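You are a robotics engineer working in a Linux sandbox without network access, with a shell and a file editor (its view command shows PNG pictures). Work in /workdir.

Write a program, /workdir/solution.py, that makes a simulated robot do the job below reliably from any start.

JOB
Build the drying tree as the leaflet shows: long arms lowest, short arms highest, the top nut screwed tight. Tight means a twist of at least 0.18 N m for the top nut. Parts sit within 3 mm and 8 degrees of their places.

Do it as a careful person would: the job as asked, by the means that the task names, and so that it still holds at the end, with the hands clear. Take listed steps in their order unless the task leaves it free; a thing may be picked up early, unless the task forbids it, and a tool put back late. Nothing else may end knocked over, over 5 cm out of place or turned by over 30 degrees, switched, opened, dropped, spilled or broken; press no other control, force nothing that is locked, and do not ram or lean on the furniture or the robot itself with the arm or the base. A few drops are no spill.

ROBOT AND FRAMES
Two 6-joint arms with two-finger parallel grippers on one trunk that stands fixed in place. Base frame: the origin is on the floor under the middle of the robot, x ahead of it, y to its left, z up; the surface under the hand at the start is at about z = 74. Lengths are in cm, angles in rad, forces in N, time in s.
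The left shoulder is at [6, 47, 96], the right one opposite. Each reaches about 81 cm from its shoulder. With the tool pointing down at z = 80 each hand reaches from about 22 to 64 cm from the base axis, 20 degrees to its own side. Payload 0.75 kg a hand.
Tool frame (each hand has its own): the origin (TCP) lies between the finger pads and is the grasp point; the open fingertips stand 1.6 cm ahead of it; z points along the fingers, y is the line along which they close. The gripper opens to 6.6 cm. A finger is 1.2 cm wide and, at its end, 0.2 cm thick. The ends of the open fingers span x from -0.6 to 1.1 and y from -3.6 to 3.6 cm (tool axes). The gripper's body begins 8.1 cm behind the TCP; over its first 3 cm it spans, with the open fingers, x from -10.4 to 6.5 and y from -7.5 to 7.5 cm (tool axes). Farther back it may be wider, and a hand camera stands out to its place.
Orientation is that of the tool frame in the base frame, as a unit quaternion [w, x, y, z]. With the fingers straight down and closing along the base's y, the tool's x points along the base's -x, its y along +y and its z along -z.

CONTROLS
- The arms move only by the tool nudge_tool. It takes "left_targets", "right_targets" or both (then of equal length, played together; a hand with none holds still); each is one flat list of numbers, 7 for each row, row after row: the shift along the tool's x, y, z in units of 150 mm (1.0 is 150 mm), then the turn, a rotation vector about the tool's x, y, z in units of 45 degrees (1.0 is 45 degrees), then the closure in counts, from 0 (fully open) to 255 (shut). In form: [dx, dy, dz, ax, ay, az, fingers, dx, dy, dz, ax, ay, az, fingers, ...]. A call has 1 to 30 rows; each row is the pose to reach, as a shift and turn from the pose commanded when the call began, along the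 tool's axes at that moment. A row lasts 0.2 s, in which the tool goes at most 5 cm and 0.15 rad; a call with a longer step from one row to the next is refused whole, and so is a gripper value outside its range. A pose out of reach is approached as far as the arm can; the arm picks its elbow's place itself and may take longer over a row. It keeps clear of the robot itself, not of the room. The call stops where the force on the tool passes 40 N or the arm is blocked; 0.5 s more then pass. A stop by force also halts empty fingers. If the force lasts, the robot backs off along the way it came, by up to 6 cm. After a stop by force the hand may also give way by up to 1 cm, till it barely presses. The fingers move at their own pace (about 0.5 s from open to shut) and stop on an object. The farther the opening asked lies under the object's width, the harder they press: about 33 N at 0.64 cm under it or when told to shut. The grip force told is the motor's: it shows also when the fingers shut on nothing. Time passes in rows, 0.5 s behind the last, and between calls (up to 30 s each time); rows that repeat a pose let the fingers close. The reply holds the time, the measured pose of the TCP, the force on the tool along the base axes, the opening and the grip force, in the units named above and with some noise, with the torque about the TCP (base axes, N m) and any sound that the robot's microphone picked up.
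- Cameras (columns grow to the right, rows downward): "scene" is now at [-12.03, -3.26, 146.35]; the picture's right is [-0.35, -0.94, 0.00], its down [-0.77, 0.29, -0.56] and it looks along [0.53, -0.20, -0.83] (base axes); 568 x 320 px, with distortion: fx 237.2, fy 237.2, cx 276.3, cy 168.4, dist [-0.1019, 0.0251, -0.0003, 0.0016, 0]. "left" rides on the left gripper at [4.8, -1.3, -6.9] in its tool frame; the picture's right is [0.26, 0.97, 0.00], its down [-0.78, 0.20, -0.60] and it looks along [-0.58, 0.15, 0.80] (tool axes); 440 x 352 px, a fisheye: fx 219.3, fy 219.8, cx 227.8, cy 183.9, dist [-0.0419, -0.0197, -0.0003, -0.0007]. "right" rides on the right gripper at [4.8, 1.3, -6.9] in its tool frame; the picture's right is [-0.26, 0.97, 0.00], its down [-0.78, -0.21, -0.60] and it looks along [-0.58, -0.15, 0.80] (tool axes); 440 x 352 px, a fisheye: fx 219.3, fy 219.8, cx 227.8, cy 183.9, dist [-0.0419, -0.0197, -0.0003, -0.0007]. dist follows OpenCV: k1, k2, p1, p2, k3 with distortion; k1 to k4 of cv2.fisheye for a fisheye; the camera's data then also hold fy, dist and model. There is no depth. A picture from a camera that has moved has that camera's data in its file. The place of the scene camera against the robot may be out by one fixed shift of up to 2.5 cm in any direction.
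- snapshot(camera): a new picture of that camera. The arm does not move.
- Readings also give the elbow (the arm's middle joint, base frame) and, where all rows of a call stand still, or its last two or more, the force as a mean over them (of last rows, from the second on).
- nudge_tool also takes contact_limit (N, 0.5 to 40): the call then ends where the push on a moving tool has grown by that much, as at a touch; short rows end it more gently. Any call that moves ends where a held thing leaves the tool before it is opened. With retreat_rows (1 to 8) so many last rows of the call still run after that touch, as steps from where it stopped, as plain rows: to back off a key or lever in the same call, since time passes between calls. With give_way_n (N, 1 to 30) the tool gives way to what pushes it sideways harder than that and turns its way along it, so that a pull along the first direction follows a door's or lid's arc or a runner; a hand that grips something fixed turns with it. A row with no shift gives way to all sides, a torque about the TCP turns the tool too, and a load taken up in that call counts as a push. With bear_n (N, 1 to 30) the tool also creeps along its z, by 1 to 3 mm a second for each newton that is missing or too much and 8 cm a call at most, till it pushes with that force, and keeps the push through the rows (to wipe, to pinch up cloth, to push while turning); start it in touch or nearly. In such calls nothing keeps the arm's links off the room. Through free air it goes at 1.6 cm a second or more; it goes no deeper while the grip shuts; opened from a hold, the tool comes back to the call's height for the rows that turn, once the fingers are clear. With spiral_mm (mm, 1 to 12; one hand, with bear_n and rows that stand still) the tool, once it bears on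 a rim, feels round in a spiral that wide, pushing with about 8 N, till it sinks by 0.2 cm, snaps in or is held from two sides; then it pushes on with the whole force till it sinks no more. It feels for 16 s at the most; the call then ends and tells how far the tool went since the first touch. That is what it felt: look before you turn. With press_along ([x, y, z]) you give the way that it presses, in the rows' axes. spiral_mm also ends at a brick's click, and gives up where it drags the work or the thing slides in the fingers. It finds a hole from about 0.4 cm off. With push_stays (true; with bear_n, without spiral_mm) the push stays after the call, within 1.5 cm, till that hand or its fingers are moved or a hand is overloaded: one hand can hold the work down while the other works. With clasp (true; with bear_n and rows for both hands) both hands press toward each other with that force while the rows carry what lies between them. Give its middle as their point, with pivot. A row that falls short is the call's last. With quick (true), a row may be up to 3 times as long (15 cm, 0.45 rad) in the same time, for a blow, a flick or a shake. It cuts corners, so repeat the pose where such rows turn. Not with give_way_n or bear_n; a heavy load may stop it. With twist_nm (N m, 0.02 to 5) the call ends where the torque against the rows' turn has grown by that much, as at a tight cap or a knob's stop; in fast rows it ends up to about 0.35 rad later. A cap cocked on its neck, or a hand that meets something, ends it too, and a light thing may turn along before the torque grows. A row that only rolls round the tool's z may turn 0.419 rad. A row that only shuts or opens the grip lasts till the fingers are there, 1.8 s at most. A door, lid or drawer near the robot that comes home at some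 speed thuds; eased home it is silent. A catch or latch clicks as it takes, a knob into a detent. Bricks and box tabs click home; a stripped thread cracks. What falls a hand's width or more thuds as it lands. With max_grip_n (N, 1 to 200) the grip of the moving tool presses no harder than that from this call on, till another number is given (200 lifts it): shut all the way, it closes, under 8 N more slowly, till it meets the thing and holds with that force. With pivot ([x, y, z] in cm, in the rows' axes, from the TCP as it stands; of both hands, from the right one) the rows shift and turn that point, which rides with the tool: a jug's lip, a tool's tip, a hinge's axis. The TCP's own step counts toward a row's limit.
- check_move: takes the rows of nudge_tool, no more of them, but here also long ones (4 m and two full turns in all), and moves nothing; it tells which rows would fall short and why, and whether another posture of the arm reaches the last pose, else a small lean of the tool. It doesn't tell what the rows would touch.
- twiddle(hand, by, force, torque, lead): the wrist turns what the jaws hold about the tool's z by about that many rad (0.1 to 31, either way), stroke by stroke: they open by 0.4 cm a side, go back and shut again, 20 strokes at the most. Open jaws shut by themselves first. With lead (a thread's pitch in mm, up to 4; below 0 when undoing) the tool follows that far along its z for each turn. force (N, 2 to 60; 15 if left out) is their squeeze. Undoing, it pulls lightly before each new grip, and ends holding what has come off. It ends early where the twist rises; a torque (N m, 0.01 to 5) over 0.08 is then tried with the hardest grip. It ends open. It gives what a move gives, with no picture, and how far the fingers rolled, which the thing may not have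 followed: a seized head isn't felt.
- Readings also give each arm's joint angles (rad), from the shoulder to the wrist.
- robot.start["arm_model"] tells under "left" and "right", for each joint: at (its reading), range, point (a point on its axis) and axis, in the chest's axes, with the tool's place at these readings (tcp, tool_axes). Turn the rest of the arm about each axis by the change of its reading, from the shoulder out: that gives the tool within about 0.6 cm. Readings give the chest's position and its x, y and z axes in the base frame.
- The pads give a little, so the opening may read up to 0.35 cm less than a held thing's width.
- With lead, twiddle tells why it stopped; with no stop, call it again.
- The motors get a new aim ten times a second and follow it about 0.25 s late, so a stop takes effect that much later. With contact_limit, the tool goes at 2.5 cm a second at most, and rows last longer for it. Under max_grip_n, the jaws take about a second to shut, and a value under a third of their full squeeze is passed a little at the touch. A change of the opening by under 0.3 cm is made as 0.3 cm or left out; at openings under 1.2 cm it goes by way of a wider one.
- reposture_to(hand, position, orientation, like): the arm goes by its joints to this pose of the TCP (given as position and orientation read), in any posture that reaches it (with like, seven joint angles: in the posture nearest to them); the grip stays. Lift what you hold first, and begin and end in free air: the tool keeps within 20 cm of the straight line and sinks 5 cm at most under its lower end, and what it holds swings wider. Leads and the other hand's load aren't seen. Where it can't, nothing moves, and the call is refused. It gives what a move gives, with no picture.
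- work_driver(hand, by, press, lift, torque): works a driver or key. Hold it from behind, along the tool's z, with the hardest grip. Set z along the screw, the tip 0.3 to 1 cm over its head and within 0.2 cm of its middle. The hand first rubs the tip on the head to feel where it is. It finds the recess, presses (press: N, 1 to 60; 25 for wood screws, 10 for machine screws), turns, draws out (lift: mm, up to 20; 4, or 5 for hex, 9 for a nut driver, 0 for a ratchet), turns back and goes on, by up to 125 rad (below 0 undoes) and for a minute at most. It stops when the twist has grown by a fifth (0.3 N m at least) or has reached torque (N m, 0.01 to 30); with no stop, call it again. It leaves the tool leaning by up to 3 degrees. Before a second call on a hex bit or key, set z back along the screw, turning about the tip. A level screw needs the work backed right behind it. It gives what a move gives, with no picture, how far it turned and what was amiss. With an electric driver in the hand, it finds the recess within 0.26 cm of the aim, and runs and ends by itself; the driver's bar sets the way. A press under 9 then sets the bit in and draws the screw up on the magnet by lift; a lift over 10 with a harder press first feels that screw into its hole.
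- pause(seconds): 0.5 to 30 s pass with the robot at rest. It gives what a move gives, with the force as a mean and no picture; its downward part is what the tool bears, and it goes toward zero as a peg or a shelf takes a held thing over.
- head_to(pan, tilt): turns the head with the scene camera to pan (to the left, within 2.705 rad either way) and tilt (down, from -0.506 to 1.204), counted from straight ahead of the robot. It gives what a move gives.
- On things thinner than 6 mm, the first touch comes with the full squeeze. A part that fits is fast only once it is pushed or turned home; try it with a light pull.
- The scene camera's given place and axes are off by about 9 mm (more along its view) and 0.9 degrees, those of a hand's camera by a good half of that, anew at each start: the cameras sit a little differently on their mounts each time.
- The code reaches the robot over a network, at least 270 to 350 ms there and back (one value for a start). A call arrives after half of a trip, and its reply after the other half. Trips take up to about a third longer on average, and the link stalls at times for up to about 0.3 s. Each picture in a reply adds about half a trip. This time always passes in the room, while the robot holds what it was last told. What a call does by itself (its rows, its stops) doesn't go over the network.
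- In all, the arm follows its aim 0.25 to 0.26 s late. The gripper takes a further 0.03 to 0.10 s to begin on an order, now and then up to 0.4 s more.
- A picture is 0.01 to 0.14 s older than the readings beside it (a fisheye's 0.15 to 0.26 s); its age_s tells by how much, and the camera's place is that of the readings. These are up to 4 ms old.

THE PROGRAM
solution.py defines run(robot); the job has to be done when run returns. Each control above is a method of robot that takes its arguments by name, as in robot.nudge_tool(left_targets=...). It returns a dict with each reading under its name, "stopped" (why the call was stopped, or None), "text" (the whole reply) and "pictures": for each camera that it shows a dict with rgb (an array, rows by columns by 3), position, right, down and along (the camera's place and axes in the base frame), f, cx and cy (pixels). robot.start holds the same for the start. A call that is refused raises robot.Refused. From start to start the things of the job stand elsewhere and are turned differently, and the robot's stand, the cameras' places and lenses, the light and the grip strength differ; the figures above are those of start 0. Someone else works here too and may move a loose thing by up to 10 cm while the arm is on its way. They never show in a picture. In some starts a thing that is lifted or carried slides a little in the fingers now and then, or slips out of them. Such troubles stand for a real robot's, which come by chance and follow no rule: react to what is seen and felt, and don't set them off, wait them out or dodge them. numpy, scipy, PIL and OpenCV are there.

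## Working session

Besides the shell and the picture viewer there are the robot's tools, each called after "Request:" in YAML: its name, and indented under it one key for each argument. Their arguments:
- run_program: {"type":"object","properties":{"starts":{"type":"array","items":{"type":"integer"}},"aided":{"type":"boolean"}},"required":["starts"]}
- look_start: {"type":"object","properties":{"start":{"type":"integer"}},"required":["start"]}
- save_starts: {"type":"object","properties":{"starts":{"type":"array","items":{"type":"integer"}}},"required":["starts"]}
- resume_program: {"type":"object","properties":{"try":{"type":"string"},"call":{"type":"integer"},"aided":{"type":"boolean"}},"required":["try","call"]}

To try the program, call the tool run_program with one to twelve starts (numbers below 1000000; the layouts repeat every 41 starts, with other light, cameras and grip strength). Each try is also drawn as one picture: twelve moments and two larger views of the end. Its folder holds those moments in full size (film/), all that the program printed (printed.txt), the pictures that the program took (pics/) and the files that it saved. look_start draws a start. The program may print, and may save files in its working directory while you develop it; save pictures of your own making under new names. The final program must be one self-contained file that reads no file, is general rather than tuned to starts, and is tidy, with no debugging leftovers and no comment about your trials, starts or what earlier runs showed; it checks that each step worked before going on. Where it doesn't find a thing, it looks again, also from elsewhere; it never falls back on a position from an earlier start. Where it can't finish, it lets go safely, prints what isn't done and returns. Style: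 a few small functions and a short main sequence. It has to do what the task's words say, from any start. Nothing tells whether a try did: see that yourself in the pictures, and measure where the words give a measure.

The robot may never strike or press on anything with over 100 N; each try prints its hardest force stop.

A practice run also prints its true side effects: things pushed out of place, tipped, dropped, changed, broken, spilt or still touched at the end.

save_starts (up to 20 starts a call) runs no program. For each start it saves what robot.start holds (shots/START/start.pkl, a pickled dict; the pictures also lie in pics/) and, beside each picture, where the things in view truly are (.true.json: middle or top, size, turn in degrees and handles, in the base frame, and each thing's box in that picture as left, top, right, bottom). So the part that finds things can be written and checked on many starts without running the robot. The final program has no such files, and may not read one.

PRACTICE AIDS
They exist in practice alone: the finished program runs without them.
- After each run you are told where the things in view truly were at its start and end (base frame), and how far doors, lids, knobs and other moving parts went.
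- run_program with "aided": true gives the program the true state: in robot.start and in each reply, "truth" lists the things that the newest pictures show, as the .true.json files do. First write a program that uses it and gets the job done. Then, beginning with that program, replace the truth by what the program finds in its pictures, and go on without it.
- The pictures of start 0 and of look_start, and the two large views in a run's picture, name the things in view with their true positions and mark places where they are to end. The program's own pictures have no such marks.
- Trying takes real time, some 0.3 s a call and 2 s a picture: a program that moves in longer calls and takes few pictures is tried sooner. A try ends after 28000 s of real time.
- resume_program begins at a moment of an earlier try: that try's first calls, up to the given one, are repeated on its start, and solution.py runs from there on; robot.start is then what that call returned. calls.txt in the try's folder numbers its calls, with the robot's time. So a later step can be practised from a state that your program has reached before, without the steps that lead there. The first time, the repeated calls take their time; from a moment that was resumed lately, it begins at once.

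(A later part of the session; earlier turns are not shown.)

```bash
cd /workdir; cat src/p4_hand.py src/p5_calibrate.py src/p6_find.py
```

```text
# ------------------------------------------------------------------ moving a hand

OPEN = 6.6
FRICTION = np.array([5.5, 8, 8, 3, 2, 6]) * 1e-3  # how far each joint's aim leads it before it slides
STIFFNESS = np.array([43, 265, 227, 10.4, 37.1, 10.4])  # N m per rad


def beads(xs, ys, zs, radius):
    return [(x, y, z, radius) for x in xs for y in ys for z in zs]


FINGER = np.array(beads((0.2, 0.62), [0.22], [1.35], 0.32) + beads((0.0, 0.85), [0.4], [0.6], 0.45)
                  + beads((-0.3, 1.1), [0.65], [-0.4], 0.6) + beads((-0.6, 0.45, 1.5), [1.05], [-1.6], 0.8)
                  + beads((-0.9, 0.5, 1.9), [1.5], [-3.1], 1.1) + beads((-1.6, 0.35, 2.3), [1.7], (-5, -7), 1.45))
BODY = np.array(beads((-5, -7.5, -10), (-1.2, 1.2), (-11, -13), 2.3) + beads((-0.7, 1.7), np.linspace(-6.2, 6.2, 7), [-9.3], 2.0)
                + beads([-1], (-1, 1), (-12.5, -16), 3.8) + [(4.7, 1.3, -8.5, 2.5), (3.5, 0, -11.5, 2.5)])


def gripper_balls(width):
    """The right gripper in its tool's frame, as balls (x, y, z, radius)."""
    finger = FINGER + [0, width / 2, 0, 0]
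    return np.r_[finger, finger * [1, -1, 1, 1], BODY]


class Hand:
    """One arm with its gripper and camera. Joint angles are true ones: the readings plus an offset."""

    def __init__(self, robot, side):
        self.robot, self.side, self.shoulder = robot, side, (MIRROR[side] @ SHOULDER)[:3, 3]
        self.offset, self.lead = np.zeros(6), np.zeros(6)
        self.closure, self.held, self.hold, self.grip, self.fellow = 0, None, None, None, None
        self.note(robot.start)
        self.stated_mount = inverse(tool_at(side, self.read)) @ camera_pose(robot.start["pictures"][side])
        self.mount, self.white, self.vivid = self.stated_mount, None, None
        self.blank = View(robot.start["pictures"][side], self)  # shows what the open fingers hide

    def note(self, reply):
        w, *v = unit(np.array(reply[self.side + "_orientation"], float))
        turn = unit(np.array(v)) * 2 * np.arctan2(length(v), w)
        self.read = joints_for(self.side, pose(reply[self.side + "_position"], turn))
        self.width = reply[self.side + "_grip_width"]
        self.force = np.array(reply.get(self.side + "_mean force", reply[self.side + "_force"]))
        self.reply = reply
        if self.held:
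            self.held.T = self.tool @ self.hold

    @property
    def q(self):
        return self.read + self.offset

    @property
    def tool(self):
        return tool_at(self.side, self.q)

    def room(self, q):
        """How far the joints are from their nearest limit in a posture; below zero it is out of reach."""
        return min((q - self.offset - JOINT_LOW).min(), (JOINT_HIGH - q + self.offset).min())

    def reachable(self, q):
        return np.clip(q - self.offset, JOINT_LOW, JOINT_HIGH) + self.offset

    def balls(self, q=None, width=None):
        """The arm as balls: its gripper, then seven from the wrist on and five from the elbow on."""
        elbow, wrist, tool = links(self.side, self.q if q is None else q)
        gripper = gripper_balls(width or self.width) @ MIRROR[self.side]
        limbs = np.r_[np.linspace(wrist[:3, 3], elbow[:3, 3], 7, endpoint=False),
                      np.linspace(elbow[:3, 3], self.shoulder, 5)]
        return np.r_[np.c_[carry(tool, gripper[:, :3]), gripper[:, 3]], np.c_[limbs, np.full(12, 4.5)]]

    def play(self, aims, pressing=False, **options):
        """Sends joint aims, one a row. Unless it presses, a joint that has slid is taken to be led by its friction."""
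        back, before = inverse(tool_at(self.side, self.read + self.lead)), self.q
        units = np.repeat([15, np.pi / 4], 3)
        rows = [np.r_[screw(back @ tool_at(self.side, aim - self.offset)) / units, self.closure] for aim in aims]
        try:
            reply = self.robot.nudge_tool(**{self.side + "_targets": np.ravel(rows).tolist()}, **options)
        except self.robot.Refused as refusal:
            raise Trouble(f"a move of the {self.side} hand was refused: {refusal}") from None
        self.note(reply)
        self.lead = np.zeros(6) if reply["stopped"] else aims[-1] - self.q
        if not (pressing or reply["stopped"]):
            moved = self.q - before
            self.lead = np.where(abs(moved) > 0.008, FRICTION * np.sign(moved), self.lead.clip(-FRICTION, FRICTION))
        self.fellow.note(reply)
        for hand in (self, self.fellow):
            if hand.held and abs(hand.width - hand.grip.width) > 0.45:
                part, hand.held = hand.held, None
                raise Dropped(part, f"has slipped from the {hand.side} hand")
        return not reply["stopped"]

    def follow(self, path, speed=3.5):
        """Runs along a list of postures at so many cm a row, starting and ending gently."""
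        path = np.array([self.q + self.lead, *path])
        fine = np.vstack([np.linspace(a, b, 20, endpoint=False) for a, b in zip(path, path[1:])] + [path[-1:]])
        tools = [tool_at(self.side, q) for q in fine]
        steps = np.array([gap(A, B) for A, B in zip(tools, tools[1:])])
        rows = np.r_[0, np.cumsum(np.maximum.reduce([length(steps[:, :3]) / speed, length(steps[:, 3:]) / 0.12,
                                                      abs(np.diff(fine, axis=0)).max(1) / 0.14]) + 1e-9)]
        calls = int(rows[-1] // 20) + 1
        share = rows[-1] / calls
        ease = np.minimum(np.minimum(*np.array([[1], [-1]]) * np.arange(int(share) + 3) + [[1], [int(share) + 3]]), 3)
        for call in range(calls):
            at = share * (call + np.cumsum(ease) / ease.sum()) if share > 1 else [share / 2, share]
            aims = np.array([np.interp(at, rows, joint) for joint in fine.T]).T
            moved = aims[-1] - aims[max(len(aims) - 4, 0)]
            push = FRICTION * np.tanh(moved / 0.004)
            if not self.play([*(aims + push), aims[-1] + push]):
                raise Trouble(f"the {self.side} hand was stopped: {self.reply['stopped']}")

    def shift(self, path, push=0.0, **options):
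        """A small move along some postures, with the joints' friction taken up first so that they start together."""
        change = path[-1] - self.q
        lead = np.where(abs(change) > 5e-4, FRICTION * np.sign(change), self.lead.clip(-FRICTION, FRICTION) / 2)
        return self.play([q + lead + push for q in (*path, path[-1])], **options)

    def glide(self, goal, held=np.eye(4), speed=0.5, **options):
        """Takes a pose that rides with the tool straight to the goal, at so many cm a row, as far as the arm reaches."""
        start = self.tool @ held
        way = gap(start, goal)
        rows = int(np.clip(max(length(way[:3]) / speed, length(way[3:]) / 0.05), 2, 28))
        poses = [nudged(start, start[:3, 3], way * (k + 1) / rows) for k in range(rows)]
        return self.shift([self.reachable(joints_for(self.side, T @ inverse(held))) for T in poses], **options)

    def correction(self, goal, held):
        """The change of the shoulder's and the wrist's joints that gives a riding pose the goal's place and heading."""
        change, joints, axes = np.zeros(6), [1, 3, 4, 5], [0, 1, 2, 5]
        for _ in range(2):
            miss = gap(tool_at(self.side, self.q + change) @ held, goal)
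            change[joints] += np.linalg.solve(jacobian(self.side, self.q + change, held)[np.ix_(axes, joints)], miss[axes])
        return change

    def settle(self, goal, held):
        """Takes up what a move has left between a riding pose and its goal."""
        for leave in np.linspace(0.13, 0.34, 8):
            miss = gap(self.tool @ held, goal)
            if abs(miss[2]) < leave and length(miss[:2]) < leave + 0.07:
                break
            self.shift(np.linspace(self.q, self.q + self.correction(goal, held), 4)[1:])

    def dip(self, goal, held, depth, lead=0.013, wiggle=0.0):
        """Sets the wrist for a riding pose to pass through the goal, and takes it to some depth by the shoulder alone.

        The other joints are left to their friction, which would bend the way if they moved.
        """
        change = self.correction(goal, held)
        turn = self.correction(goal @ spin(2, wiggle), held) - change
        drop = change[1] + depth / -jacobian(self.side, self.q, held)[2, 1]
        wrist, shoulder = self.q + change * [0, 0, 0, 1, 1, 1], np.eye(6)[1]
        shares = [(0, 0), (0.4, 0), (0.7, 0), (1, 0)] + ([(1, 1), (1, -1), (1, 0)] if wiggle else []) + [(1, 0)]
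        self.play([wrist + shoulder * (drop * part + lead * np.sign(drop)) + turn * way for part, way in shares], pressing=True)

    def effort(self, force, held):
        """How far the joints' aims must lead them for a riding point to push with a force."""
        return jacobian(self.side, self.q, held)[:3].T @ force / 100 / STIFFNESS

    def relax(self):
        self.play(np.linspace(self.q + self.lead, self.q, 5)[1:], pressing=True)

    def roll(self, change, **options):
        """Turns the tool about its own z; tells whether nothing stopped it."""
        start, step = self.q + self.lead, np.eye(6)[5] * MIRROR[self.side][1, 1] * change
        shares = np.linspace(0, 1, int(abs(change) / 0.4) + 2)[1:]
        return self.play([start + step * share for share in (*shares, 1, 1)], pressing=True, **options)

    @property
    def rolled(self):
        return self.q[5] * MIRROR[self.side][1, 1]

    @property
    def twist(self):
        """The torque with which the tool turns about its z, with the wrist's friction."""
        return -self.tool[:3, 2] @ self.reply[self.side + "_torque"]

    def jaws(self, width, **options):
        self.closure = float(np.clip(255 * (1 - width / OPEN), 0, 255))
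        self.play([self.q + self.lead] * 5, pressing=True, **options)


# ------------------------------------------------------------------ calibrating the hands

OFFSET_SPREAD = np.radians([1.5, 1.5, 1.5, 3, 3, 3])
VIEW_LEEWAY = leeway(0.15, 0.005)  # what the joints' offsets leave unexplained


def palette(views):
    """The table's colour in some pictures, and how vivid the wood on it looks."""
    spots = layer(TABLE, np.mgrid[26:62, -55:55].reshape(2, -1).T)
    seen = np.vstack([pick_out(v.rgb, v.project(spots))[pick_out(v.clear, v.project(spots)) > 0.99] for v in views])
    white = np.median(seen[seen.mean(1) > 0.5 * np.percentile(seen.mean(1), 80)], axis=0)
    red, green, blue = np.log((seen + 8) / (white + 8)).T
    wood = (red - blue > 0.3) & (red > green) & (red > -0.3)
    return white, np.median(np.r_[(red - blue)[wood] / 0.6, 1])


def true_mount(views):
    """Where the camera sits on its gripper, from the dark outlines that the fingers leave in every picture."""
    view = views[0]
    shade = np.percentile([v.rgb.mean(2) for v in views], 70, axis=0)
    patches, _ = ndimage.label(ndimage.binary_opening(shade > 0.55 * view.hand.white.mean(), iterations=2))
    room = ndimage.binary_fill_holes(patches == np.bincount(patches[patches > 0]).argmax())
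    depth = np.where(room, ndimage.distance_transform_edt(room) - 0.5, 0.5 - ndimage.distance_transform_edt(~room))
    tips = np.vstack([outline[14:46] for outline in view.fingers()])

    def misses(x):
        pixels = view.project(tips, view.hand.stated_mount @ unscrew(x))
        return np.r_[ndimage.map_coordinates(depth, pixels.T[::-1], order=1, mode="nearest"), x[3:] * 120]

    x = least_squares(misses, np.zeros(6), loss="soft_l1", f_scale=3).x
    return view.hand.stated_mount @ unscrew(least_squares(misses, x, loss="soft_l1", f_scale=0.5).x)


def landmarks(view):
    """The round parts that a picture shows whole: kind, and middle in the camera's frame."""
    for kind, size in (("foot", 16), ("dish", 14.2), ("hub", 6)):
        mask = cv2.morphologyEx(np.uint8((view.colours[SHAPES[kind].colour] > 127) * view.clear), cv2.MORPH_OPEN, np.ones((3, 3)))
        for outline in cv2.findContours(mask, cv2.RETR_EXTERNAL, cv2.CHAIN_APPROX_NONE)[0]:
            whole = pick_out(cv2.erode(view.clear, np.ones((3, 3))), outline[:, 0]).mean() > 0.9
            flat = np.float32(view.onto(outline[:, 0].astype(float), TABLE + 1)[:, :2])
            middle, sides, _ = cv2.minAreaRect(flat)
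            if (whole and len(outline) > 40 and 0.8 * size < min(sides) < 1.25 * size and max(sides) < 1.7 * size
                    and cv2.contourArea(flat) > 0.65 * np.prod(sides) and length(np.r_[middle] - view.eye[:2]) < 42):
                yield kind, carry(inverse(view.T), [*middle, TABLE + 1])


def rough_offsets(hands, views):
    """Finds the joints' offsets with which all pictures put the landmarks in the same places."""
    sightings = [(view, *landmark) for view in views for landmark in landmarks(view)]

    def places(x):
        for hand, offset in zip(hands, x.reshape(2, 6) * OFFSET_SPREAD):
            hand.offset = offset
        for view in views:
            view.place()
        rays = np.array([view.T[:3, :3] @ point for view, _, point in sightings])
        return np.array([view.eye + ray * (TABLE + 1 - view.eye[2]) / ray[2] for (view, *_), ray in zip(sightings, rays)])

    if len(sightings) < 8:
        raise Trouble("too few parts are in view to calibrate the cameras")
    kinds, x = np.array([kind for _, kind, _ in sightings]), np.zeros(12)
    for gate in (5, 3, 1.5):
        near = cdist(places(x), places(x)) < np.where(kinds == "hub", gate, 3 * gate)
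        first, second = np.nonzero(np.triu(near & (kinds == kinds[:, None]), 1))
        x = least_squares(lambda x: np.r_[(lambda p: p[first] - p[second])(places(x)).ravel(), 0.3 * x], x,
                          loss="cauchy", f_scale=gate / 4).x
    places(x)


def calibrate(hands, parts, views, doubt, others=()):
    """Fits all parts and views at once, the views tied together by their hand's offsets, and corrects those."""
    effect = np.zeros((len(views), 6, 2, 6))
    for k, view in enumerate(views):
        view.place()
        effect[k, :, hands.index(view.hand)] = jacobian(view.hand.side, view.read + view.hand.offset, view.hand.mount)
    effect, spread = effect.reshape(-1, 12), np.diag(np.tile(OFFSET_SPREAD * doubt, 2) ** 2)
    together = effect @ spread @ effect.T + block_diag(*[VIEW_LEEWAY] * len(views))
    moved = fit(parts, views, [resting_leeway(part) for part in parts], [together], [*parts, *others])
    for hand, change in zip(hands, (spread @ effect.T @ np.linalg.solve(together, moved)).reshape(2, 6)):
        hand.offset = hand.offset + change


def resting_leeway(part):
    """Whatever lies on the table itself is level and at a known height."""
    corners = carry(part.T, part.shape.points)
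    if abs(corners[:, 2].min() - TABLE) < 0.15 and abs(part.T[2, :3]).max() > 0.9995:
        return leeway((1, 1, 0.01), (0.002, 0.002, 0.2))
    return leeway(0.5, 0.1)


# ------------------------------------------------------------------ finding the parts on the table

CELL, CORNER = 0.4, np.array([16.0, -78.0])
SPOTS = np.moveaxis(np.indices((190, 391)), 0, -1) * CELL + CORNER


def votes(views, known, heights, test):
    """For each spot at each height, the share of the pictures in which it passes a test."""
    yes, asked = np.zeros((2, len(heights), *SPOTS.shape[:2]))
    for view in views:
        mask, near = view.without(known).clear * (view.colours["black"] < 127), length(SPOTS - view.eye[:2]) < 42
        for k, height in enumerate(heights):
            spots = layer(TABLE + height, SPOTS[near])
            pixels = view.project(spots)
            weight = pick_out(mask, pixels) * np.minimum(1, (30 / length(spots - view.eye)) ** 2)
            seen, passed = weight > 0, np.zeros(len(spots))
            passed[seen] = test(view, spots[seen], pixels[seen])
            yes[k][near] += weight * passed
            asked[k][near] += weight
    return yes / (asked + 0.4)


def coloured(*colours):
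    return lambda view, spots, pixels: sum(view.shows(colour, pixels) for colour in colours)


def flanked(view, spots, pixels):
    """The test for a post's axis: it is pale, with an upright edge on either side."""
    side = view.project(spots + 1.3 * unit(np.cross(UP, spots - view.eye))) - pixels
    step = [length(pick_out(view.rgb, pixels + way + 1.7 * unit(way)) - pick_out(view.rgb, pixels + way - 1.7 * unit(way)))
            for way in (side, -side)]
    return np.sqrt(ramp(step[0], 4, 22) * ramp(step[1], 4, 22)) * view.shows("pale", pixels)


def peaks(share, size, least):
    smooth = ndimage.gaussian_filter(share, size / CELL)
    top = (smooth == ndimage.maximum_filter(smooth, int(3 / CELL))) & (smooth > least)
    return SPOTS[top][np.argsort(-smooth[top])]


def bars(share, heights):
    """The straight runs, longest first, in a volume of votes: their two ends."""
    level, *cell = np.nonzero(share > 0.62)
    points, chance = np.c_[SPOTS[tuple(cell)], TABLE + heights[level]], np.random.default_rng(0)

    def run(start, way):
        along = (points - start) @ way
        near = np.flatnonzero(length(points - start - along[:, None] * way) < 0.6)
        near = near[np.argsort(along[near])]
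        return max(np.split(near, np.flatnonzero(np.diff(along[near]) > 1.0) + 1), key=len)

    while len(points) > 30:
        pairs = points[chance.integers(len(points), size=(1500, 2))]
        pairs = pairs[abs(length(pairs[:, 1] - pairs[:, 0]) - 10) < 6][:150]
        best = max((run(a, unit(b - a)) for a, b in pairs), key=len, default=[])
        if len(best) < 30:
            return
        for _ in range(2):
            middle = points[best].mean(0)
            way = np.linalg.svd(points[best] - middle, full_matrices=False)[2][0]
            best = run(middle, way)
        along = (points - middle) @ way
        first, last = along[best].min(), along[best].max()
        yield middle + first * way, middle + last * way
        points = points[length(points - middle - along.clip(first, last)[:, None] * way) > 1.1]


def best_views(place, views, count):
    seen = [view for view in views if pick_out(view.clear, view.project(place + UP * [[0], [1], [-1]])).any()]
    return sorted(seen, key=lambda view: length(view.eye - place))[:count]


@cache
def core_of(kind):
    """Points along the middle of an arm's bar, peg and tip."""
    long = SHAPES[kind].high[0, 0]
    return np.array([(x, 0, 0.6) for x in np.arange(-0.3, long - 0.2, 0.3)] + [(0, 0, -z) for z in np.arange(0.3, 1.6, 0.15)]
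                    + [(long - 0.46, 0, z) for z in (1.45, 1.6, 1.75)])


def filled(arms, views):
    """For each arm, how much of its core is wood in the pictures; seeing the table there, or being under it, counts against it."""
    cores = [carry(arm.T, core_of(arm.kind)) for arm in arms]
    points = np.vstack(cores)
    wood, table = np.zeros((2, len(points)))
    for view in views:
        pixels = view.project(points)
        weight = pick_out(view.clear, pixels) * np.minimum(1, (30 / length(points - view.eye)) ** 2)
        wood += weight * view.shows("wood", pixels)
        table += weight * (view.shows("pale", pixels) + view.shows("dark", pixels) - view.shows("black", pixels)).clip(0, 1)
    score = ((wood - 3 * table) / (wood + table + 0.5)).clip(-1.5) - 2 * ramp(points[:, 2], TABLE, TABLE - 0.5)
    return np.add.reduceat(score, np.cumsum([0, *map(len, cores[:-1])]))


def arms_along(middle, way, views):
    """The likeliest ways in which an arm lies along a line."""
    side, found = unit(np.cross(UP, way)), []
    for kind, flip, roll in itertools.product(ARMS, (0, np.pi), np.arange(8) * np.pi / 4):
        T = pose(middle, np.c_[way, side, np.cross(way, side)]) @ spin(2, flip) @ spin(0, roll)
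        arms = [Part(kind, T @ pose((slide - SHAPES[kind].middle[0], 0, -0.6))) for slide in np.arange(-11, 12) * 0.3]
        if arms[11].skin[:, 2].min() > TABLE - 0.9:
            found.append(max(zip(filled(arms, views), arms), key=lambda pair: pair[0]))
    return [arm for _, arm in sorted(found, key=lambda pair: -pair[0])]


def likeliest(guesses, views, known):
    """Fits each guess; gives the one that the pictures bear out best, if they do."""
    def merit(guess, reaches, view_leeway):
        its_views = [copy(view) for view in views]
        fit([guess], its_views, [resting_leeway(guess)], view_leeway, known, reaches)
        good, seen = support(guess, its_views, known)
        wood = filled([guess], its_views)[0] if "arm" in guess.kind else 0
        guess.share = good / max(seen, 150) * ("arm" not in guess.kind or wood > 0.72 * len(core_of(guess.kind)))
        return good - 0.45 * seen + 25 * wood

    if guesses:
        views = best_views(guesses[0].middle, views, 8)
        guesses = sorted(guesses, key=lambda guess: -merit(guess, (6, 3), []))[:3]
        best = max(guesses, key=lambda guess: merit(guess, (3, 2, 1.5), [VIEW_LEEWAY / 3] * len(views)))
        if best.share > 0.45 and Bulk(known).distance(carry(best.T, best.shape.inner)).min() > -0.1:
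            return best


def upright_parts(kinds, views, known, free):
    """The parts of these kinds, all of one colour, that stand on a free part of the table, the surest first."""
    shape, found = SHAPES[kinds[0]], []
    if "post" in kinds[0]:
        seeds = peaks(free * votes(views, known, (1.5, 4, 6.5), flanked).mean(0), 0.2, 0.3)[:10]
    else:
        seeds = peaks(free * votes(views, known, [shape.high[0, -1] / 2], coloured(shape.colour))[0], 0.55 * shape.high[0, 0], 0.35)[:8]
    for seed in seeds:
        guesses = [Part(kind, pose((*seed, TABLE), yaw * UP)) for kind in kinds for yaw in np.arange(max(shape.turns, 1)) * np.pi / 8]
        found += filter(None, [likeliest(guesses, views, known + found)])
    return sorted(found, key=lambda part: -part.share)


def lying_arms(views, known):
    """The arms along the runs of wood in the pictures; once a bar is fitted, its peg and tip are sought anew."""
    heights = np.arange(0.3, 5.4, 0.5)
    for first, last in bars(votes(views, known, heights, coloured("wood")), heights):
        near = [copy(view) for view in best_views((first + last) / 2, views, 9)]
        for arm in arms_along((first + last) / 2, unit(last - first), near)[:1]:
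            fit([arm], near, [leeway(0.5, 0.1)], [VIEW_LEEWAY / 3] * len(near), known, (7, 4, 2.5))
            for count in (5, 3):
                arm = arm and likeliest(arms_along(carry(arm.T, (arm.shape.middle[0], 0, 0.6)), arm.T[:3, 0], near)[:count], views, known)
            yield from filter(None, [arm])


def missing(parts):
    return Counter(ORDER) - Counter(part.kind for part in parts)


def find_parts(views, known, free=True, groups=("foot", "dish", "hub", "nut", "post", "arm", "arm")):
    """Adds to the known parts those of the missing ones that the pictures show."""
    for group in groups:
        kinds = [kind for kind in SHAPES if group in kind]
        if set(kinds) & set(missing(known)):
            for part in lying_arms(views, known) if group == "arm" else upright_parts(kinds, views, known, free):
                if part.kind in missing(known):
                    known.append(part)
                if not set(kinds) & set(missing(known)):
                    break


def obstacles(views, parts):
    """The racks, and the tall things at the back of the table, each as its top and a map of the distance to it."""
    def patches(colour, height, size, region):
        share = ndimage.gaussian_filter(votes(views, parts, [height], coloured(colour))[0], size / 20)
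        return ndimage.binary_opening((share > 0.58) & region, np.ones((size, size)))

    x, y = np.moveaxis(SPOTS, -1, 0)
    rails, racks = patches("rack", 1.4, 2, (20 < x) & (x < 60) & (abs(y) < 64)), np.zeros(x.shape, np.uint8)
    groups, count = ndimage.label(ndimage.binary_dilation(rails, np.ones((27, 7))))
    for group in range(1, count + 1):
        cv2.fillConvexPoly(racks, cv2.convexHull(np.argwhere(rails & (groups == group))[:, ::-1]), 1)
    tall = patches("foreign", 0, 9, x > 60) | patches("mesh", 0, 23, x > 58) | (x > 84)
    return [(TABLE + top, CELL * ndimage.distance_transform_edt(cells == 0)) for top, cells in ((2.0, racks), (30, tall))]


def unexplained(views, known):
    """Spots at and near which the pictures show wood or green plastic that is no known part."""
    share = ndimage.maximum_filter(votes(views, known, (0.8, 2.4), coloured("wood", "green")).max(0), int(4 / CELL))
    spots = SPOTS[::5, ::5][share[::5, ::5] > 0.6]
    return layer(TABLE + 2, spots[(20 < spots[:, 0]) & (abs(spots[:, 1]) < 66)])
```

```bash
cd /workdir; cat src/p7_scene.py src/p8a_grips.py
```

```text
# ------------------------------------------------------------------ keeping clear of things

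PLATE_EDGE, PLATE_TOP = 19.0, 83.5  # the plate that carries the arms
NOTHING = np.zeros((0, 4))
BLANKET = (TABLE + 13, np.zeros(SPOTS.shape[:2]))  # covers parts whose place is not known
HIGH = TABLE + 18  # the tool passes over every loose part at this height
BASES = np.array(beads([6], (-47, 47), (86, 93), 10.5))


class Scene:
    """The hands and all that is known of the table: the parts, and other things as (top, distance map)."""

    def __init__(self, robot):
        self.robot = robot
        self.hands = [Hand(robot, "left"), Hand(robot, "right")]
        self.hands[0].fellow, self.hands[1].fellow = self.hands[::-1]
        self.parts, self.tree = [], []
        self.planned = []  # the finished tree; while the foot is not at its site, also the way there
        self.tries = Counter()
        self.things = [(TABLE + 30, (66 - SPOTS[..., 0]).clip(0))]
        self.chance = np.random.default_rng(0)

    @property
    def loose(self):
        """The parts that lie about."""
        return [part for part in self.parts if part not in self.tree + [hand.held for hand in self.hands]]

    @property
    def free(self):
        """The map of the spots that are not in or next to a tall thing."""
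        return self.things[-1][1] > 1.5

    @property
    def holder(self):
        return next((hand for hand in self.hands if hand.held), None)

    def imagined(self, parts=(), without=(), things=()):
        """The scene as it would be with some more parts and things, and without some parts."""
        scene = copy(self)
        scene.parts, scene.things = [part for part in self.parts if part not in without] + [*parts], self.things + [*things]
        return scene

    def look(self, hand):
        """A picture from a hand's camera; what the hand holds is masked out, but shows in the picture's `inside`."""
        view = View(self.robot.snapshot(camera=hand.side)["pictures"][hand.side], hand, hand.fellow.balls())
        if hand.held:
            view, inside = view.without([hand.held]), view.riding()
            view.inside = inside
        return view


class Space:
    """Where one arm may go while the other stands still, or is as given; at first as the hand is now."""

    def __init__(self, scene, hand, ignore=(), other=None):
        self.scene, self.hand = scene, hand
        self.bulk = Bulk([part for part in scene.parts if part is not hand.held and part not in ignore])
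        self.other = hand.fellow.balls() if other is None else other
        self.width, self.load = hand.width, carry(hand.hold, hand.held.shape.skin) if hand.held else NOTHING[:, :3]

    def fitted(self, width, load=NOTHING[:, :3]):
        """The same space for a hand with its jaws at some width and some points between them."""
        space = copy(self)
        space.width, space.load = min(width, OPEN), load
        return space

    def gaps(self, balls, table=True):
        points, cell = balls[:, :3], np.clip(((balls[:, :2] - CORNER) / CELL).round().astype(int), 0, np.array(SPOTS.shape[:2]) - 1)
        gaps = [points[:, 2] - TABLE * table, self.bulk.distance(points), np.maximum(points[:, 0] - PLATE_EDGE, points[:, 2] - PLATE_TOP)]
        gaps += [np.hypot(distance[tuple(cell.T)], (points[:, 2] - top).clip(0)) for top, distance in self.scene.things]
        if len(self.other):
            gaps.append((cdist(points, self.other[:, :3]) - self.other[:, 3]).min(1))
        return np.minimum.reduce(gaps) - balls[:, 3]

    def clearance(self, q):
        """How near the arm, or its load, comes to anything; far below zero if the posture is out of reach."""
        if self.hand.room(q) < -0.03:
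            return -9.0
        balls = self.hand.balls(q, self.width)
        load = layer(0.1, carry(tool_at(self.hand.side, q), self.load))
        outer, own = np.r_[balls[:-14], load], np.r_[balls[-9:], BASES]
        itself = (cdist(outer[:, :3], own[:, :3]) - own[:, 3] - outer[:, 3:]).min()
        return min(self.gaps(np.r_[balls[:-3], load]).min(), itself)

    def advance(self, start, end, margin):
        """How far the straight way from one posture to another keeps the margin, as a share of it."""
        far, safe, done = abs(end - start) @ [70, 70, 50, 28, 38, 20] + 1e-9, 0.0, 0.0
        while safe < far:
            spare = self.clearance(start + (end - start) * done / far) - margin
            if spare < 0:
                break
            safe, done = done, min(done + max(1.5 * spare, 0.8), far)
        return safe / far

    def route(self, goal, margin):
        """Postures that lead to the goal, a long way high up; the margin is given up only where there is no other way."""
        long = length(gap(self.hand.tool, tool_at(self.hand.side, goal))[:2]) > 13
        first, last = (self.way_out(q, margin, long) for q in (self.hand.reachable(self.hand.q), goal))
        if self.clearance(first[-1]) < 0.1:
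            first = self.least_bad_way_out(first[-1])
        for share in (1, 0.7, 0.4):
            its_margin = min(share * margin, *(self.clearance(end[-1]) - 0.05 for end in (first, last)))
            if its_margin > 0 and (middle := self.search(first[-1], last[-1], its_margin)):
                return first[1:] + self.shortened(middle, its_margin) + last[-2::-1]
        raise NoWay(f"no free way for the {self.hand.side} hand")

    def way_out(self, q, margin, climb):
        """From a posture that is low or near something, a straight move to one that is not."""
        tight, T = self.clearance(q), tool_at(self.hand.side, q)
        ways = (UP, unit(UP - T[:3, 2]), -T[:3, 2], *np.eye(3)[:2], *-np.eye(3)[:2])
        steps = [way * (HIGH - T[2, 3]) / way[2] for way in ways if climb and way[2] > 0.5 and T[2, 3] < HIGH - 2]
        for step in steps + [far * way for far in (2, 4, 7) for way in ways if tight < margin + 0.6 * climb]:
            end = joints_for(self.hand.side, pose(step) @ T)
            if self.clearance(end) > margin * (1 + 0.3 * climb) and self.advance(q, end, min(tight, 1) - 0.15) == 1:
                return [q, end]
        return [q]

    def least_bad_way_out(self, q):
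        """From a posture that seems to touch something, the straight move that frees it best."""
        T = tool_at(self.hand.side, q)
        ends = [self.hand.reachable(joints_for(self.hand.side, pose(far * unit(UP - lean * T[:3, 2] + aside)) @ T))
                for far in (4, 8) for lean in (0, 3) for aside in (0, *np.eye(3)[:2], *-np.eye(3)[:2])]
        return [q, max(ends, key=lambda end: sum(min(self.clearance(between), 0.5) for between in np.linspace(q, end, 9)))]

    def search(self, start, goal, margin):
        """A free way between two postures: straight, or by two trees of random steps that grow towards each other."""
        def grow(tree, aim):
            path = min(tree, key=lambda path: length(path[-1] - aim))
            share = self.advance(path[-1], aim, margin)
            if share == 1 or share * length(aim - path[-1]) > 0.08:
                tree.append(path + [aim if share == 1 else path[-1] + 0.8 * share * (aim - path[-1])])
                return tree[-1][-1]

        chance, side, trees, new = self.scene.chance, self.hand.side, [[[start]], [[goal]]], goal
        for turn in range(500):
            tree = trees[turn % 2]
            if new is not None and grow(tree, new) is new:
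                return trees[0][-1] + trees[1][-1][-2::-1]
            place = chance.uniform((20, -65, 90), (55, 10, 125)) * MIRROR[side].diagonal()[:3]
            aims = (joints_for(side, looking(place, chance.uniform(-3, 3), *chance.normal(0, 0.6, 2))),
                    tree[chance.integers(len(tree))][-1] + chance.normal(0, (0.3, 0.3, 0.3, 0.6, 0.5, 0.8)))
            new = grow(tree, aims[chance.integers(2)])

    def shortened(self, path, margin):
        for skip in range(len(path) - 1, 1, -1):
            for k in range(len(path) - skip):
                if self.advance(path[k], path[k + skip], margin) == 1:
                    return self.shortened(path[:k + 1] + path[k + skip:], margin)
        return path[1:]


def travel(scene, hand, goal, margin=2.0):
    for posture in Space(scene, hand).route(goal, margin):
        hand.follow([posture])


def park(scene, hand):
    """Takes a hand out to its own side."""
    mirror = MIRROR[hand.side]
    for height in (100, 108):
        q = joints_for(hand.side, mirror @ looking((32, -60, height), -0.4) @ mirror)
        if abs(q - hand.q).max() < 0.1:
            return
        if Space(scene, hand).clearance(q) > 2:
            return travel(scene, hand, q)


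# ------------------------------------------------------------------ choosing where to look from

GAZE = spin(1, 0.3)  # turns the tool so that the picture's free middle points along z


def insight(view, T, spots, bulk):
    """What a picture from the camera pose T tells of each spot: a 3 x 3 information matrix."""
    sight = spots - T[:3, 3]
    seen = pick_out(view.clear, view.project(spots, T)) * ~bulk.hides(spots, T[:3, 3], 0).any(1)
    way = unit(sight)
    return (seen * np.minimum(1, (22 / length(sight)) ** 2))[:, None, None] * (np.eye(3) - way[:, None] * way[..., None])


def facing(scene, hand, spots, distances, rises=(0.7, 1.5)):
    """Random tool poses from which the camera looks at one of the spots."""
    chance = scene.chance
    for _ in range(6000):
        gaze = looking(spots[chance.integers(len(spots))], chance.uniform(-np.pi, np.pi), np.pi / 2 - chance.uniform(*rises))
        yield gaze @ pose((0, 0, -chance.uniform(*distances))) @ spin(2, chance.normal(0, 0.5)) @ GAZE @ pose(-hand.mount[:3, 3])


def viewpoints(scene, hand, spots, count, poses, known, margin, apart):
    """Those postures for some tool poses from which the camera adds most to what known pictures tell of the spots."""
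    space, choices = Space(scene, hand), []
    blank = known[0] if hand.held and known else hand.blank
    for T in poses:
        q = joints_for(hand.side, T)
        eye = T @ hand.mount
        if hand.room(q) > 0.08 and eye[0, 3] > PLATE_EDGE and space.clearance(q) > margin:
            sight = insight(blank, eye, spots, space.bulk)
            way = unit(spots - eye[:3, 3])
            along = np.einsum("sk,bk->sb", way, space.other[:, :3] - eye[:3, 3]).clip(0, length(spots - eye[:3, 3])[:, None])
            blocked = (length(eye[:3, 3] + along[..., None] * way[:, None] - space.other[:, :3]) < space.other[:, 3] + 0.5).any(1)
            choices.append((q, sight * ~blocked[:, None, None], eye[:3, 3]))
            if len(choices) >= 120 + 30 * count:
                break
    told, chosen = sum((insight(view, view.T, spots, space.bulk) for view in known), 0.15 * np.eye(3)), []
    while choices and len(chosen) < count:
        q, sight, eye = max(choices, key=lambda choice: np.log(np.linalg.det(told + choice[1])).mean())
        told, chosen = told + sight, chosen + [q]
        choices = [choice for choice in choices if length(choice[2] - eye) > apart]
    return chosen


def look_over(scene, hand, spots, count, poses=None, known=(), margin=3.0, apart=10.0):
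    """Pictures of some spots from several sides."""
    poses = poses or facing(scene, hand, spots, (24, 32))
    postures, views = viewpoints(scene, hand, spots, count, poses, known, margin, apart), []
    while postures:
        with suppress(NoWay):
            travel(scene, hand, postures.pop(np.argmin([abs(q - hand.q).max() for q in postures])), 0.7 * margin)
            views.append(scene.look(hand))
    return views


def look_round(scene, spots, count, known=()):
    """Pictures of some spots on the table, from high up; each hand takes its own side and the middle."""
    views = []
    for hand in scene.hands:
        hand.jaws(OPEN)
        park(scene, hand)
    for hand in scene.hands:
        own = spots[carry(MIRROR[hand.side], spots)[:, 1] < 20]
        if len(own) > 0.2 * len(spots):
            views += look_over(scene.imagined(things=[BLANKET]), hand, own, count, known=[*known, *views])
            park(scene, hand)
    return views


# ------------------------------------------------------------------ keeping track of the parts

WHOLE_TABLE = layer(TABLE + 1.5, np.mgrid[22:76:4, -66:67:4].reshape(2, -1).T)


def survey(scene):
    """Calibrates the hands and finds all parts and obstacles; what is unclear is looked at again."""
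    hands, parts, views = scene.hands, scene.parts, look_round(scene, WHOLE_TABLE, 13)
    for hand in hands:
        own = [view for view in views if view.hand is hand]
        hand.white, hand.vivid = palette(own)
        hand.mount = true_mount(own)
    rough_offsets(hands, views)
    find_parts(views, parts, groups=("foot", "dish", "hub"))
    calibrate(hands, parts, views, 0.5)
    for _ in range(3):
        parts[:] = [part for part in parts if "arm" not in part.kind]
        spots = unexplained(views, parts)
        views += look_round(scene, np.r_[spots[spots[:, 0] < 68], WHOLE_TABLE[::3]], 6, views)
        calibrate(hands, parts, views, 0.2)
        scene.things = obstacles(views, parts)
        find_parts(views, parts, scene.free)
        if not missing(parts):
            break
    calibrate(hands, parts, views, 0.2)
    scene.things = obstacles(views, parts)


def look_again(scene, place=None):
    """Looks round a place, then over the whole table: forgets the loose parts that have gone and finds the missing ones."""
    near = [] if place is None else [(WHOLE_TABLE[length(WHOLE_TABLE[:, :2] - place[:2]) < 15], 5)]
    for spots, count in [*near, (WHOLE_TABLE, 13)]:
        views = look_round(scene, spots, count) if len(spots) else []
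        shown = [part for part in scene.loose if views and cdist(spots, [part.middle]).min() < 10]
        if shown:
            calibrate(scene.hands, shown, views, 0.02, scene.tree)
        for part in shown:
            good, seen = support(part, best_views(part.middle, views, 6), scene.parts)
            if good < 0.4 * seen - 10:
                scene.parts.remove(part)
        find_parts(views, scene.parts, scene.free)
        if views and not missing(scene.parts):
            break


# ------------------------------------------------------------------ ways to hold a part

PAD = np.array([0.4, 0, 1.0])  # the middle between the pads, in the tool's frame
SPARE = 1.6  # how much wider than a part the jaws open to take it

# For each round part: height of the pads, width there, directions, and whether it is fitted by this seat.
SEATS = {"foot": [(2.2, 2.6, 16, True)], "dish": [(1.3, 3.6, 16, True)], "hub": [(1.15, 5.9, 8, True)],
         "post": [(8.9, 1.2, 4, True), (2.0, 2.6, 16, False), (5.5, 2.6, 16, False)],
         "top post": [(8.7, 1.2, 4, True), (2.0, 2.6, 16, False), (5.5, 2.6, 16, False)],
         "nut": [(2.55, 3.2, 16, False), (0.9, 2.3, 16, False)]}


class Grip:
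    """A part's pose in the tool's frame, its width there, and whether it can be fitted when held so."""

    def __init__(self, hold, width, fits):
        self.hold, self.width, self.fits = hold, width, fits


def seats(kind):
    """Where the pads may lie: a frame along whose y they close, the width, the tool's tilts, and if it is for fitting."""
    slight, every = np.arange(-4, 5) * 0.2, np.arange(-15, 17) * np.pi / 16
    if "arm" in kind:
        long = SHAPES[kind].high[0, 0]
        yield pose((0.5, 0, 0.85)), 1.2, slight, True
        for along, roll, flip in itertools.product((3, 5.5, long - 6.5, long - 3.2), range(4), (0, np.pi)):
            yield pose((along, 0, 0.6)) @ spin(0, roll * np.pi / 2) @ pose((0, 0, 0.25), (0, 0, flip)), 1.2, slight, False
    for height, width, count, fits in SEATS.get(kind, ()):
        for frame in (pose((0, 0, height), (0, 0, 2 * np.pi * k / count)) for k in range(count)):
            yield frame, width, every, fits
            if kind == "hub":  # by its near end, for a longer reach
                yield frame @ pose((-0.9, 0, 0.1)), width, [-0.8, -0.95], False
            if kind == "nut" and width > 3:  # to be screwed on, its axis must be the tool's
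                yield frame @ pose((-PAD[0], 0, -0.25)), width, [0], True


@cache
def grips(kind):
    found = []
    for frame, width, tilts, fits in seats(kind):
        gripper = gripper_balls(width)
        gripper = np.r_[gripper, gripper * [1, -1, 1, 1]][np.tile(gripper[:, 2] < 0, 2)]
        for tilt in tilts:
            hold = inverse(frame @ DOWN @ spin(1, tilt) @ pose(-PAD))
            if (Bulk([Part(kind, hold)]).distance(gripper[:, :3]) - gripper[:, 3]).min() > -0.15:
                found.append(Grip(hold, width, fits and abs(tilt) < 0.81))
    return found


def backed(T, far):
    """A tool pose drawn back along its fingers."""
    return T @ pose((0, 0, -far))


def strain(space, poses, margins, room=0.0):
    """How awkward it is to be at some tool poses in turn: leaning, near a joint's limit or near things."""
    total = 0.0
    for T, margin in zip(poses, margins):
        q = joints_for(space.hand.side, T)
        if space.hand.room(q) < room or (spare := space.clearance(q) - margin) < 0:
            return np.inf
        total += 2 * max(0.25 - space.hand.room(q), 0) + 0.15 * max(1 - spare, 0)
    return total + 2 * (1 + poses[0][2, 2])


def pickings(scene, part):
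    """The ways to pick a part up, easiest first: (strain, hand, grip)."""
    ways = []
    for hand in scene.hands:
        space = Space(scene, hand, [part], NOTHING)
        for grip in grips(part.kind):
            T = part.T @ inverse(grip.hold)
            if T[2, 2] < -0.5:
                poses = T, backed(T, 4.5), raised(T, 3)
                ways.append((strain(space.fitted(grip.width + SPARE), poses, (0.03, 0.7, 0.3)), hand, grip))
    return sorted((way for way in ways if way[0] < np.inf), key=lambda way: way[0])


def placing(space, grip, hold, goals, mouth, slack):
    """The strain of fitting a part that is held so, and the index of the goal at which it is least."""
    tools, margins = [goal @ inverse(hold) for goal in goals], np.array([0.05, 0.3, 0.8]) - slack
    return min((strain(space.fitted(grip.width + 1), (T, backed(T, 3), raised(T, mouth + 1.5)), margins, 0.08 - slack / 7), k)
               for k, T in enumerate(tools))


def room_between(hand, hold, width, taken):
    """How far a hand's gripper is from the other's, when that takes the same part with a grip."""
    own = gripper_balls(width + 1) @ MIRROR[hand.side]
    its = gripper_balls(min(taken.width + SPARE, OPEN)) @ MIRROR[hand.side] * [1, -1, 1, 1]
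    return (cdist(carry(inverse(hold), own[:, :3]), carry(inverse(taken.hold), its[:, :3])) - own[:, 3:] - its[:, 3]).min()


def meeting(scene, giver, taken):
    """The giver's posture for an easy handover to a grip of the other hand, low and away from the table's edge."""
    taker, part, chance, ways = giver.fellow, giver.held, scene.chance, []
    giving, taking = Space(scene, giver, other=NOTHING), Space(scene, taker, [part]).fitted(taken.width + SPARE)
    for _ in range(8000):
        place = chance.uniform((28, -30, 82), (58, 30, 112))
        T = looking(place, chance.uniform(-np.pi, np.pi), *chance.normal(0, 0.4, 2))
        G = T @ taken.hold @ inverse(giver.hold)
        q = joints_for(giver.side, G)
        if T[2, 2] < -0.7 and giver.room(q) > 0.12 and taker.room(joints_for(taker.side, T)) > 0.12 and giving.clearance(q) > 3:
            taking.other = giver.balls(q)
            total = strain(taking, (T, backed(T, 4.5)), (0.6, 1.0)) + 0.03 * place[2] - 0.03 * min(giving.clearance(q), 8)
            leaving = Space(scene, giver, [part], taker.balls(joints_for(taker.side, T), taken.width)).fitted(giver.width + SPARE)
            if total < np.inf and leaving.clearance(joints_for(giver.side, backed(G, 4))) > 1:
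                ways.append((total, q))
                if len(ways) >= 25:
                    break
    return min(ways, key=lambda way: way[0])[1] if ways else None
```

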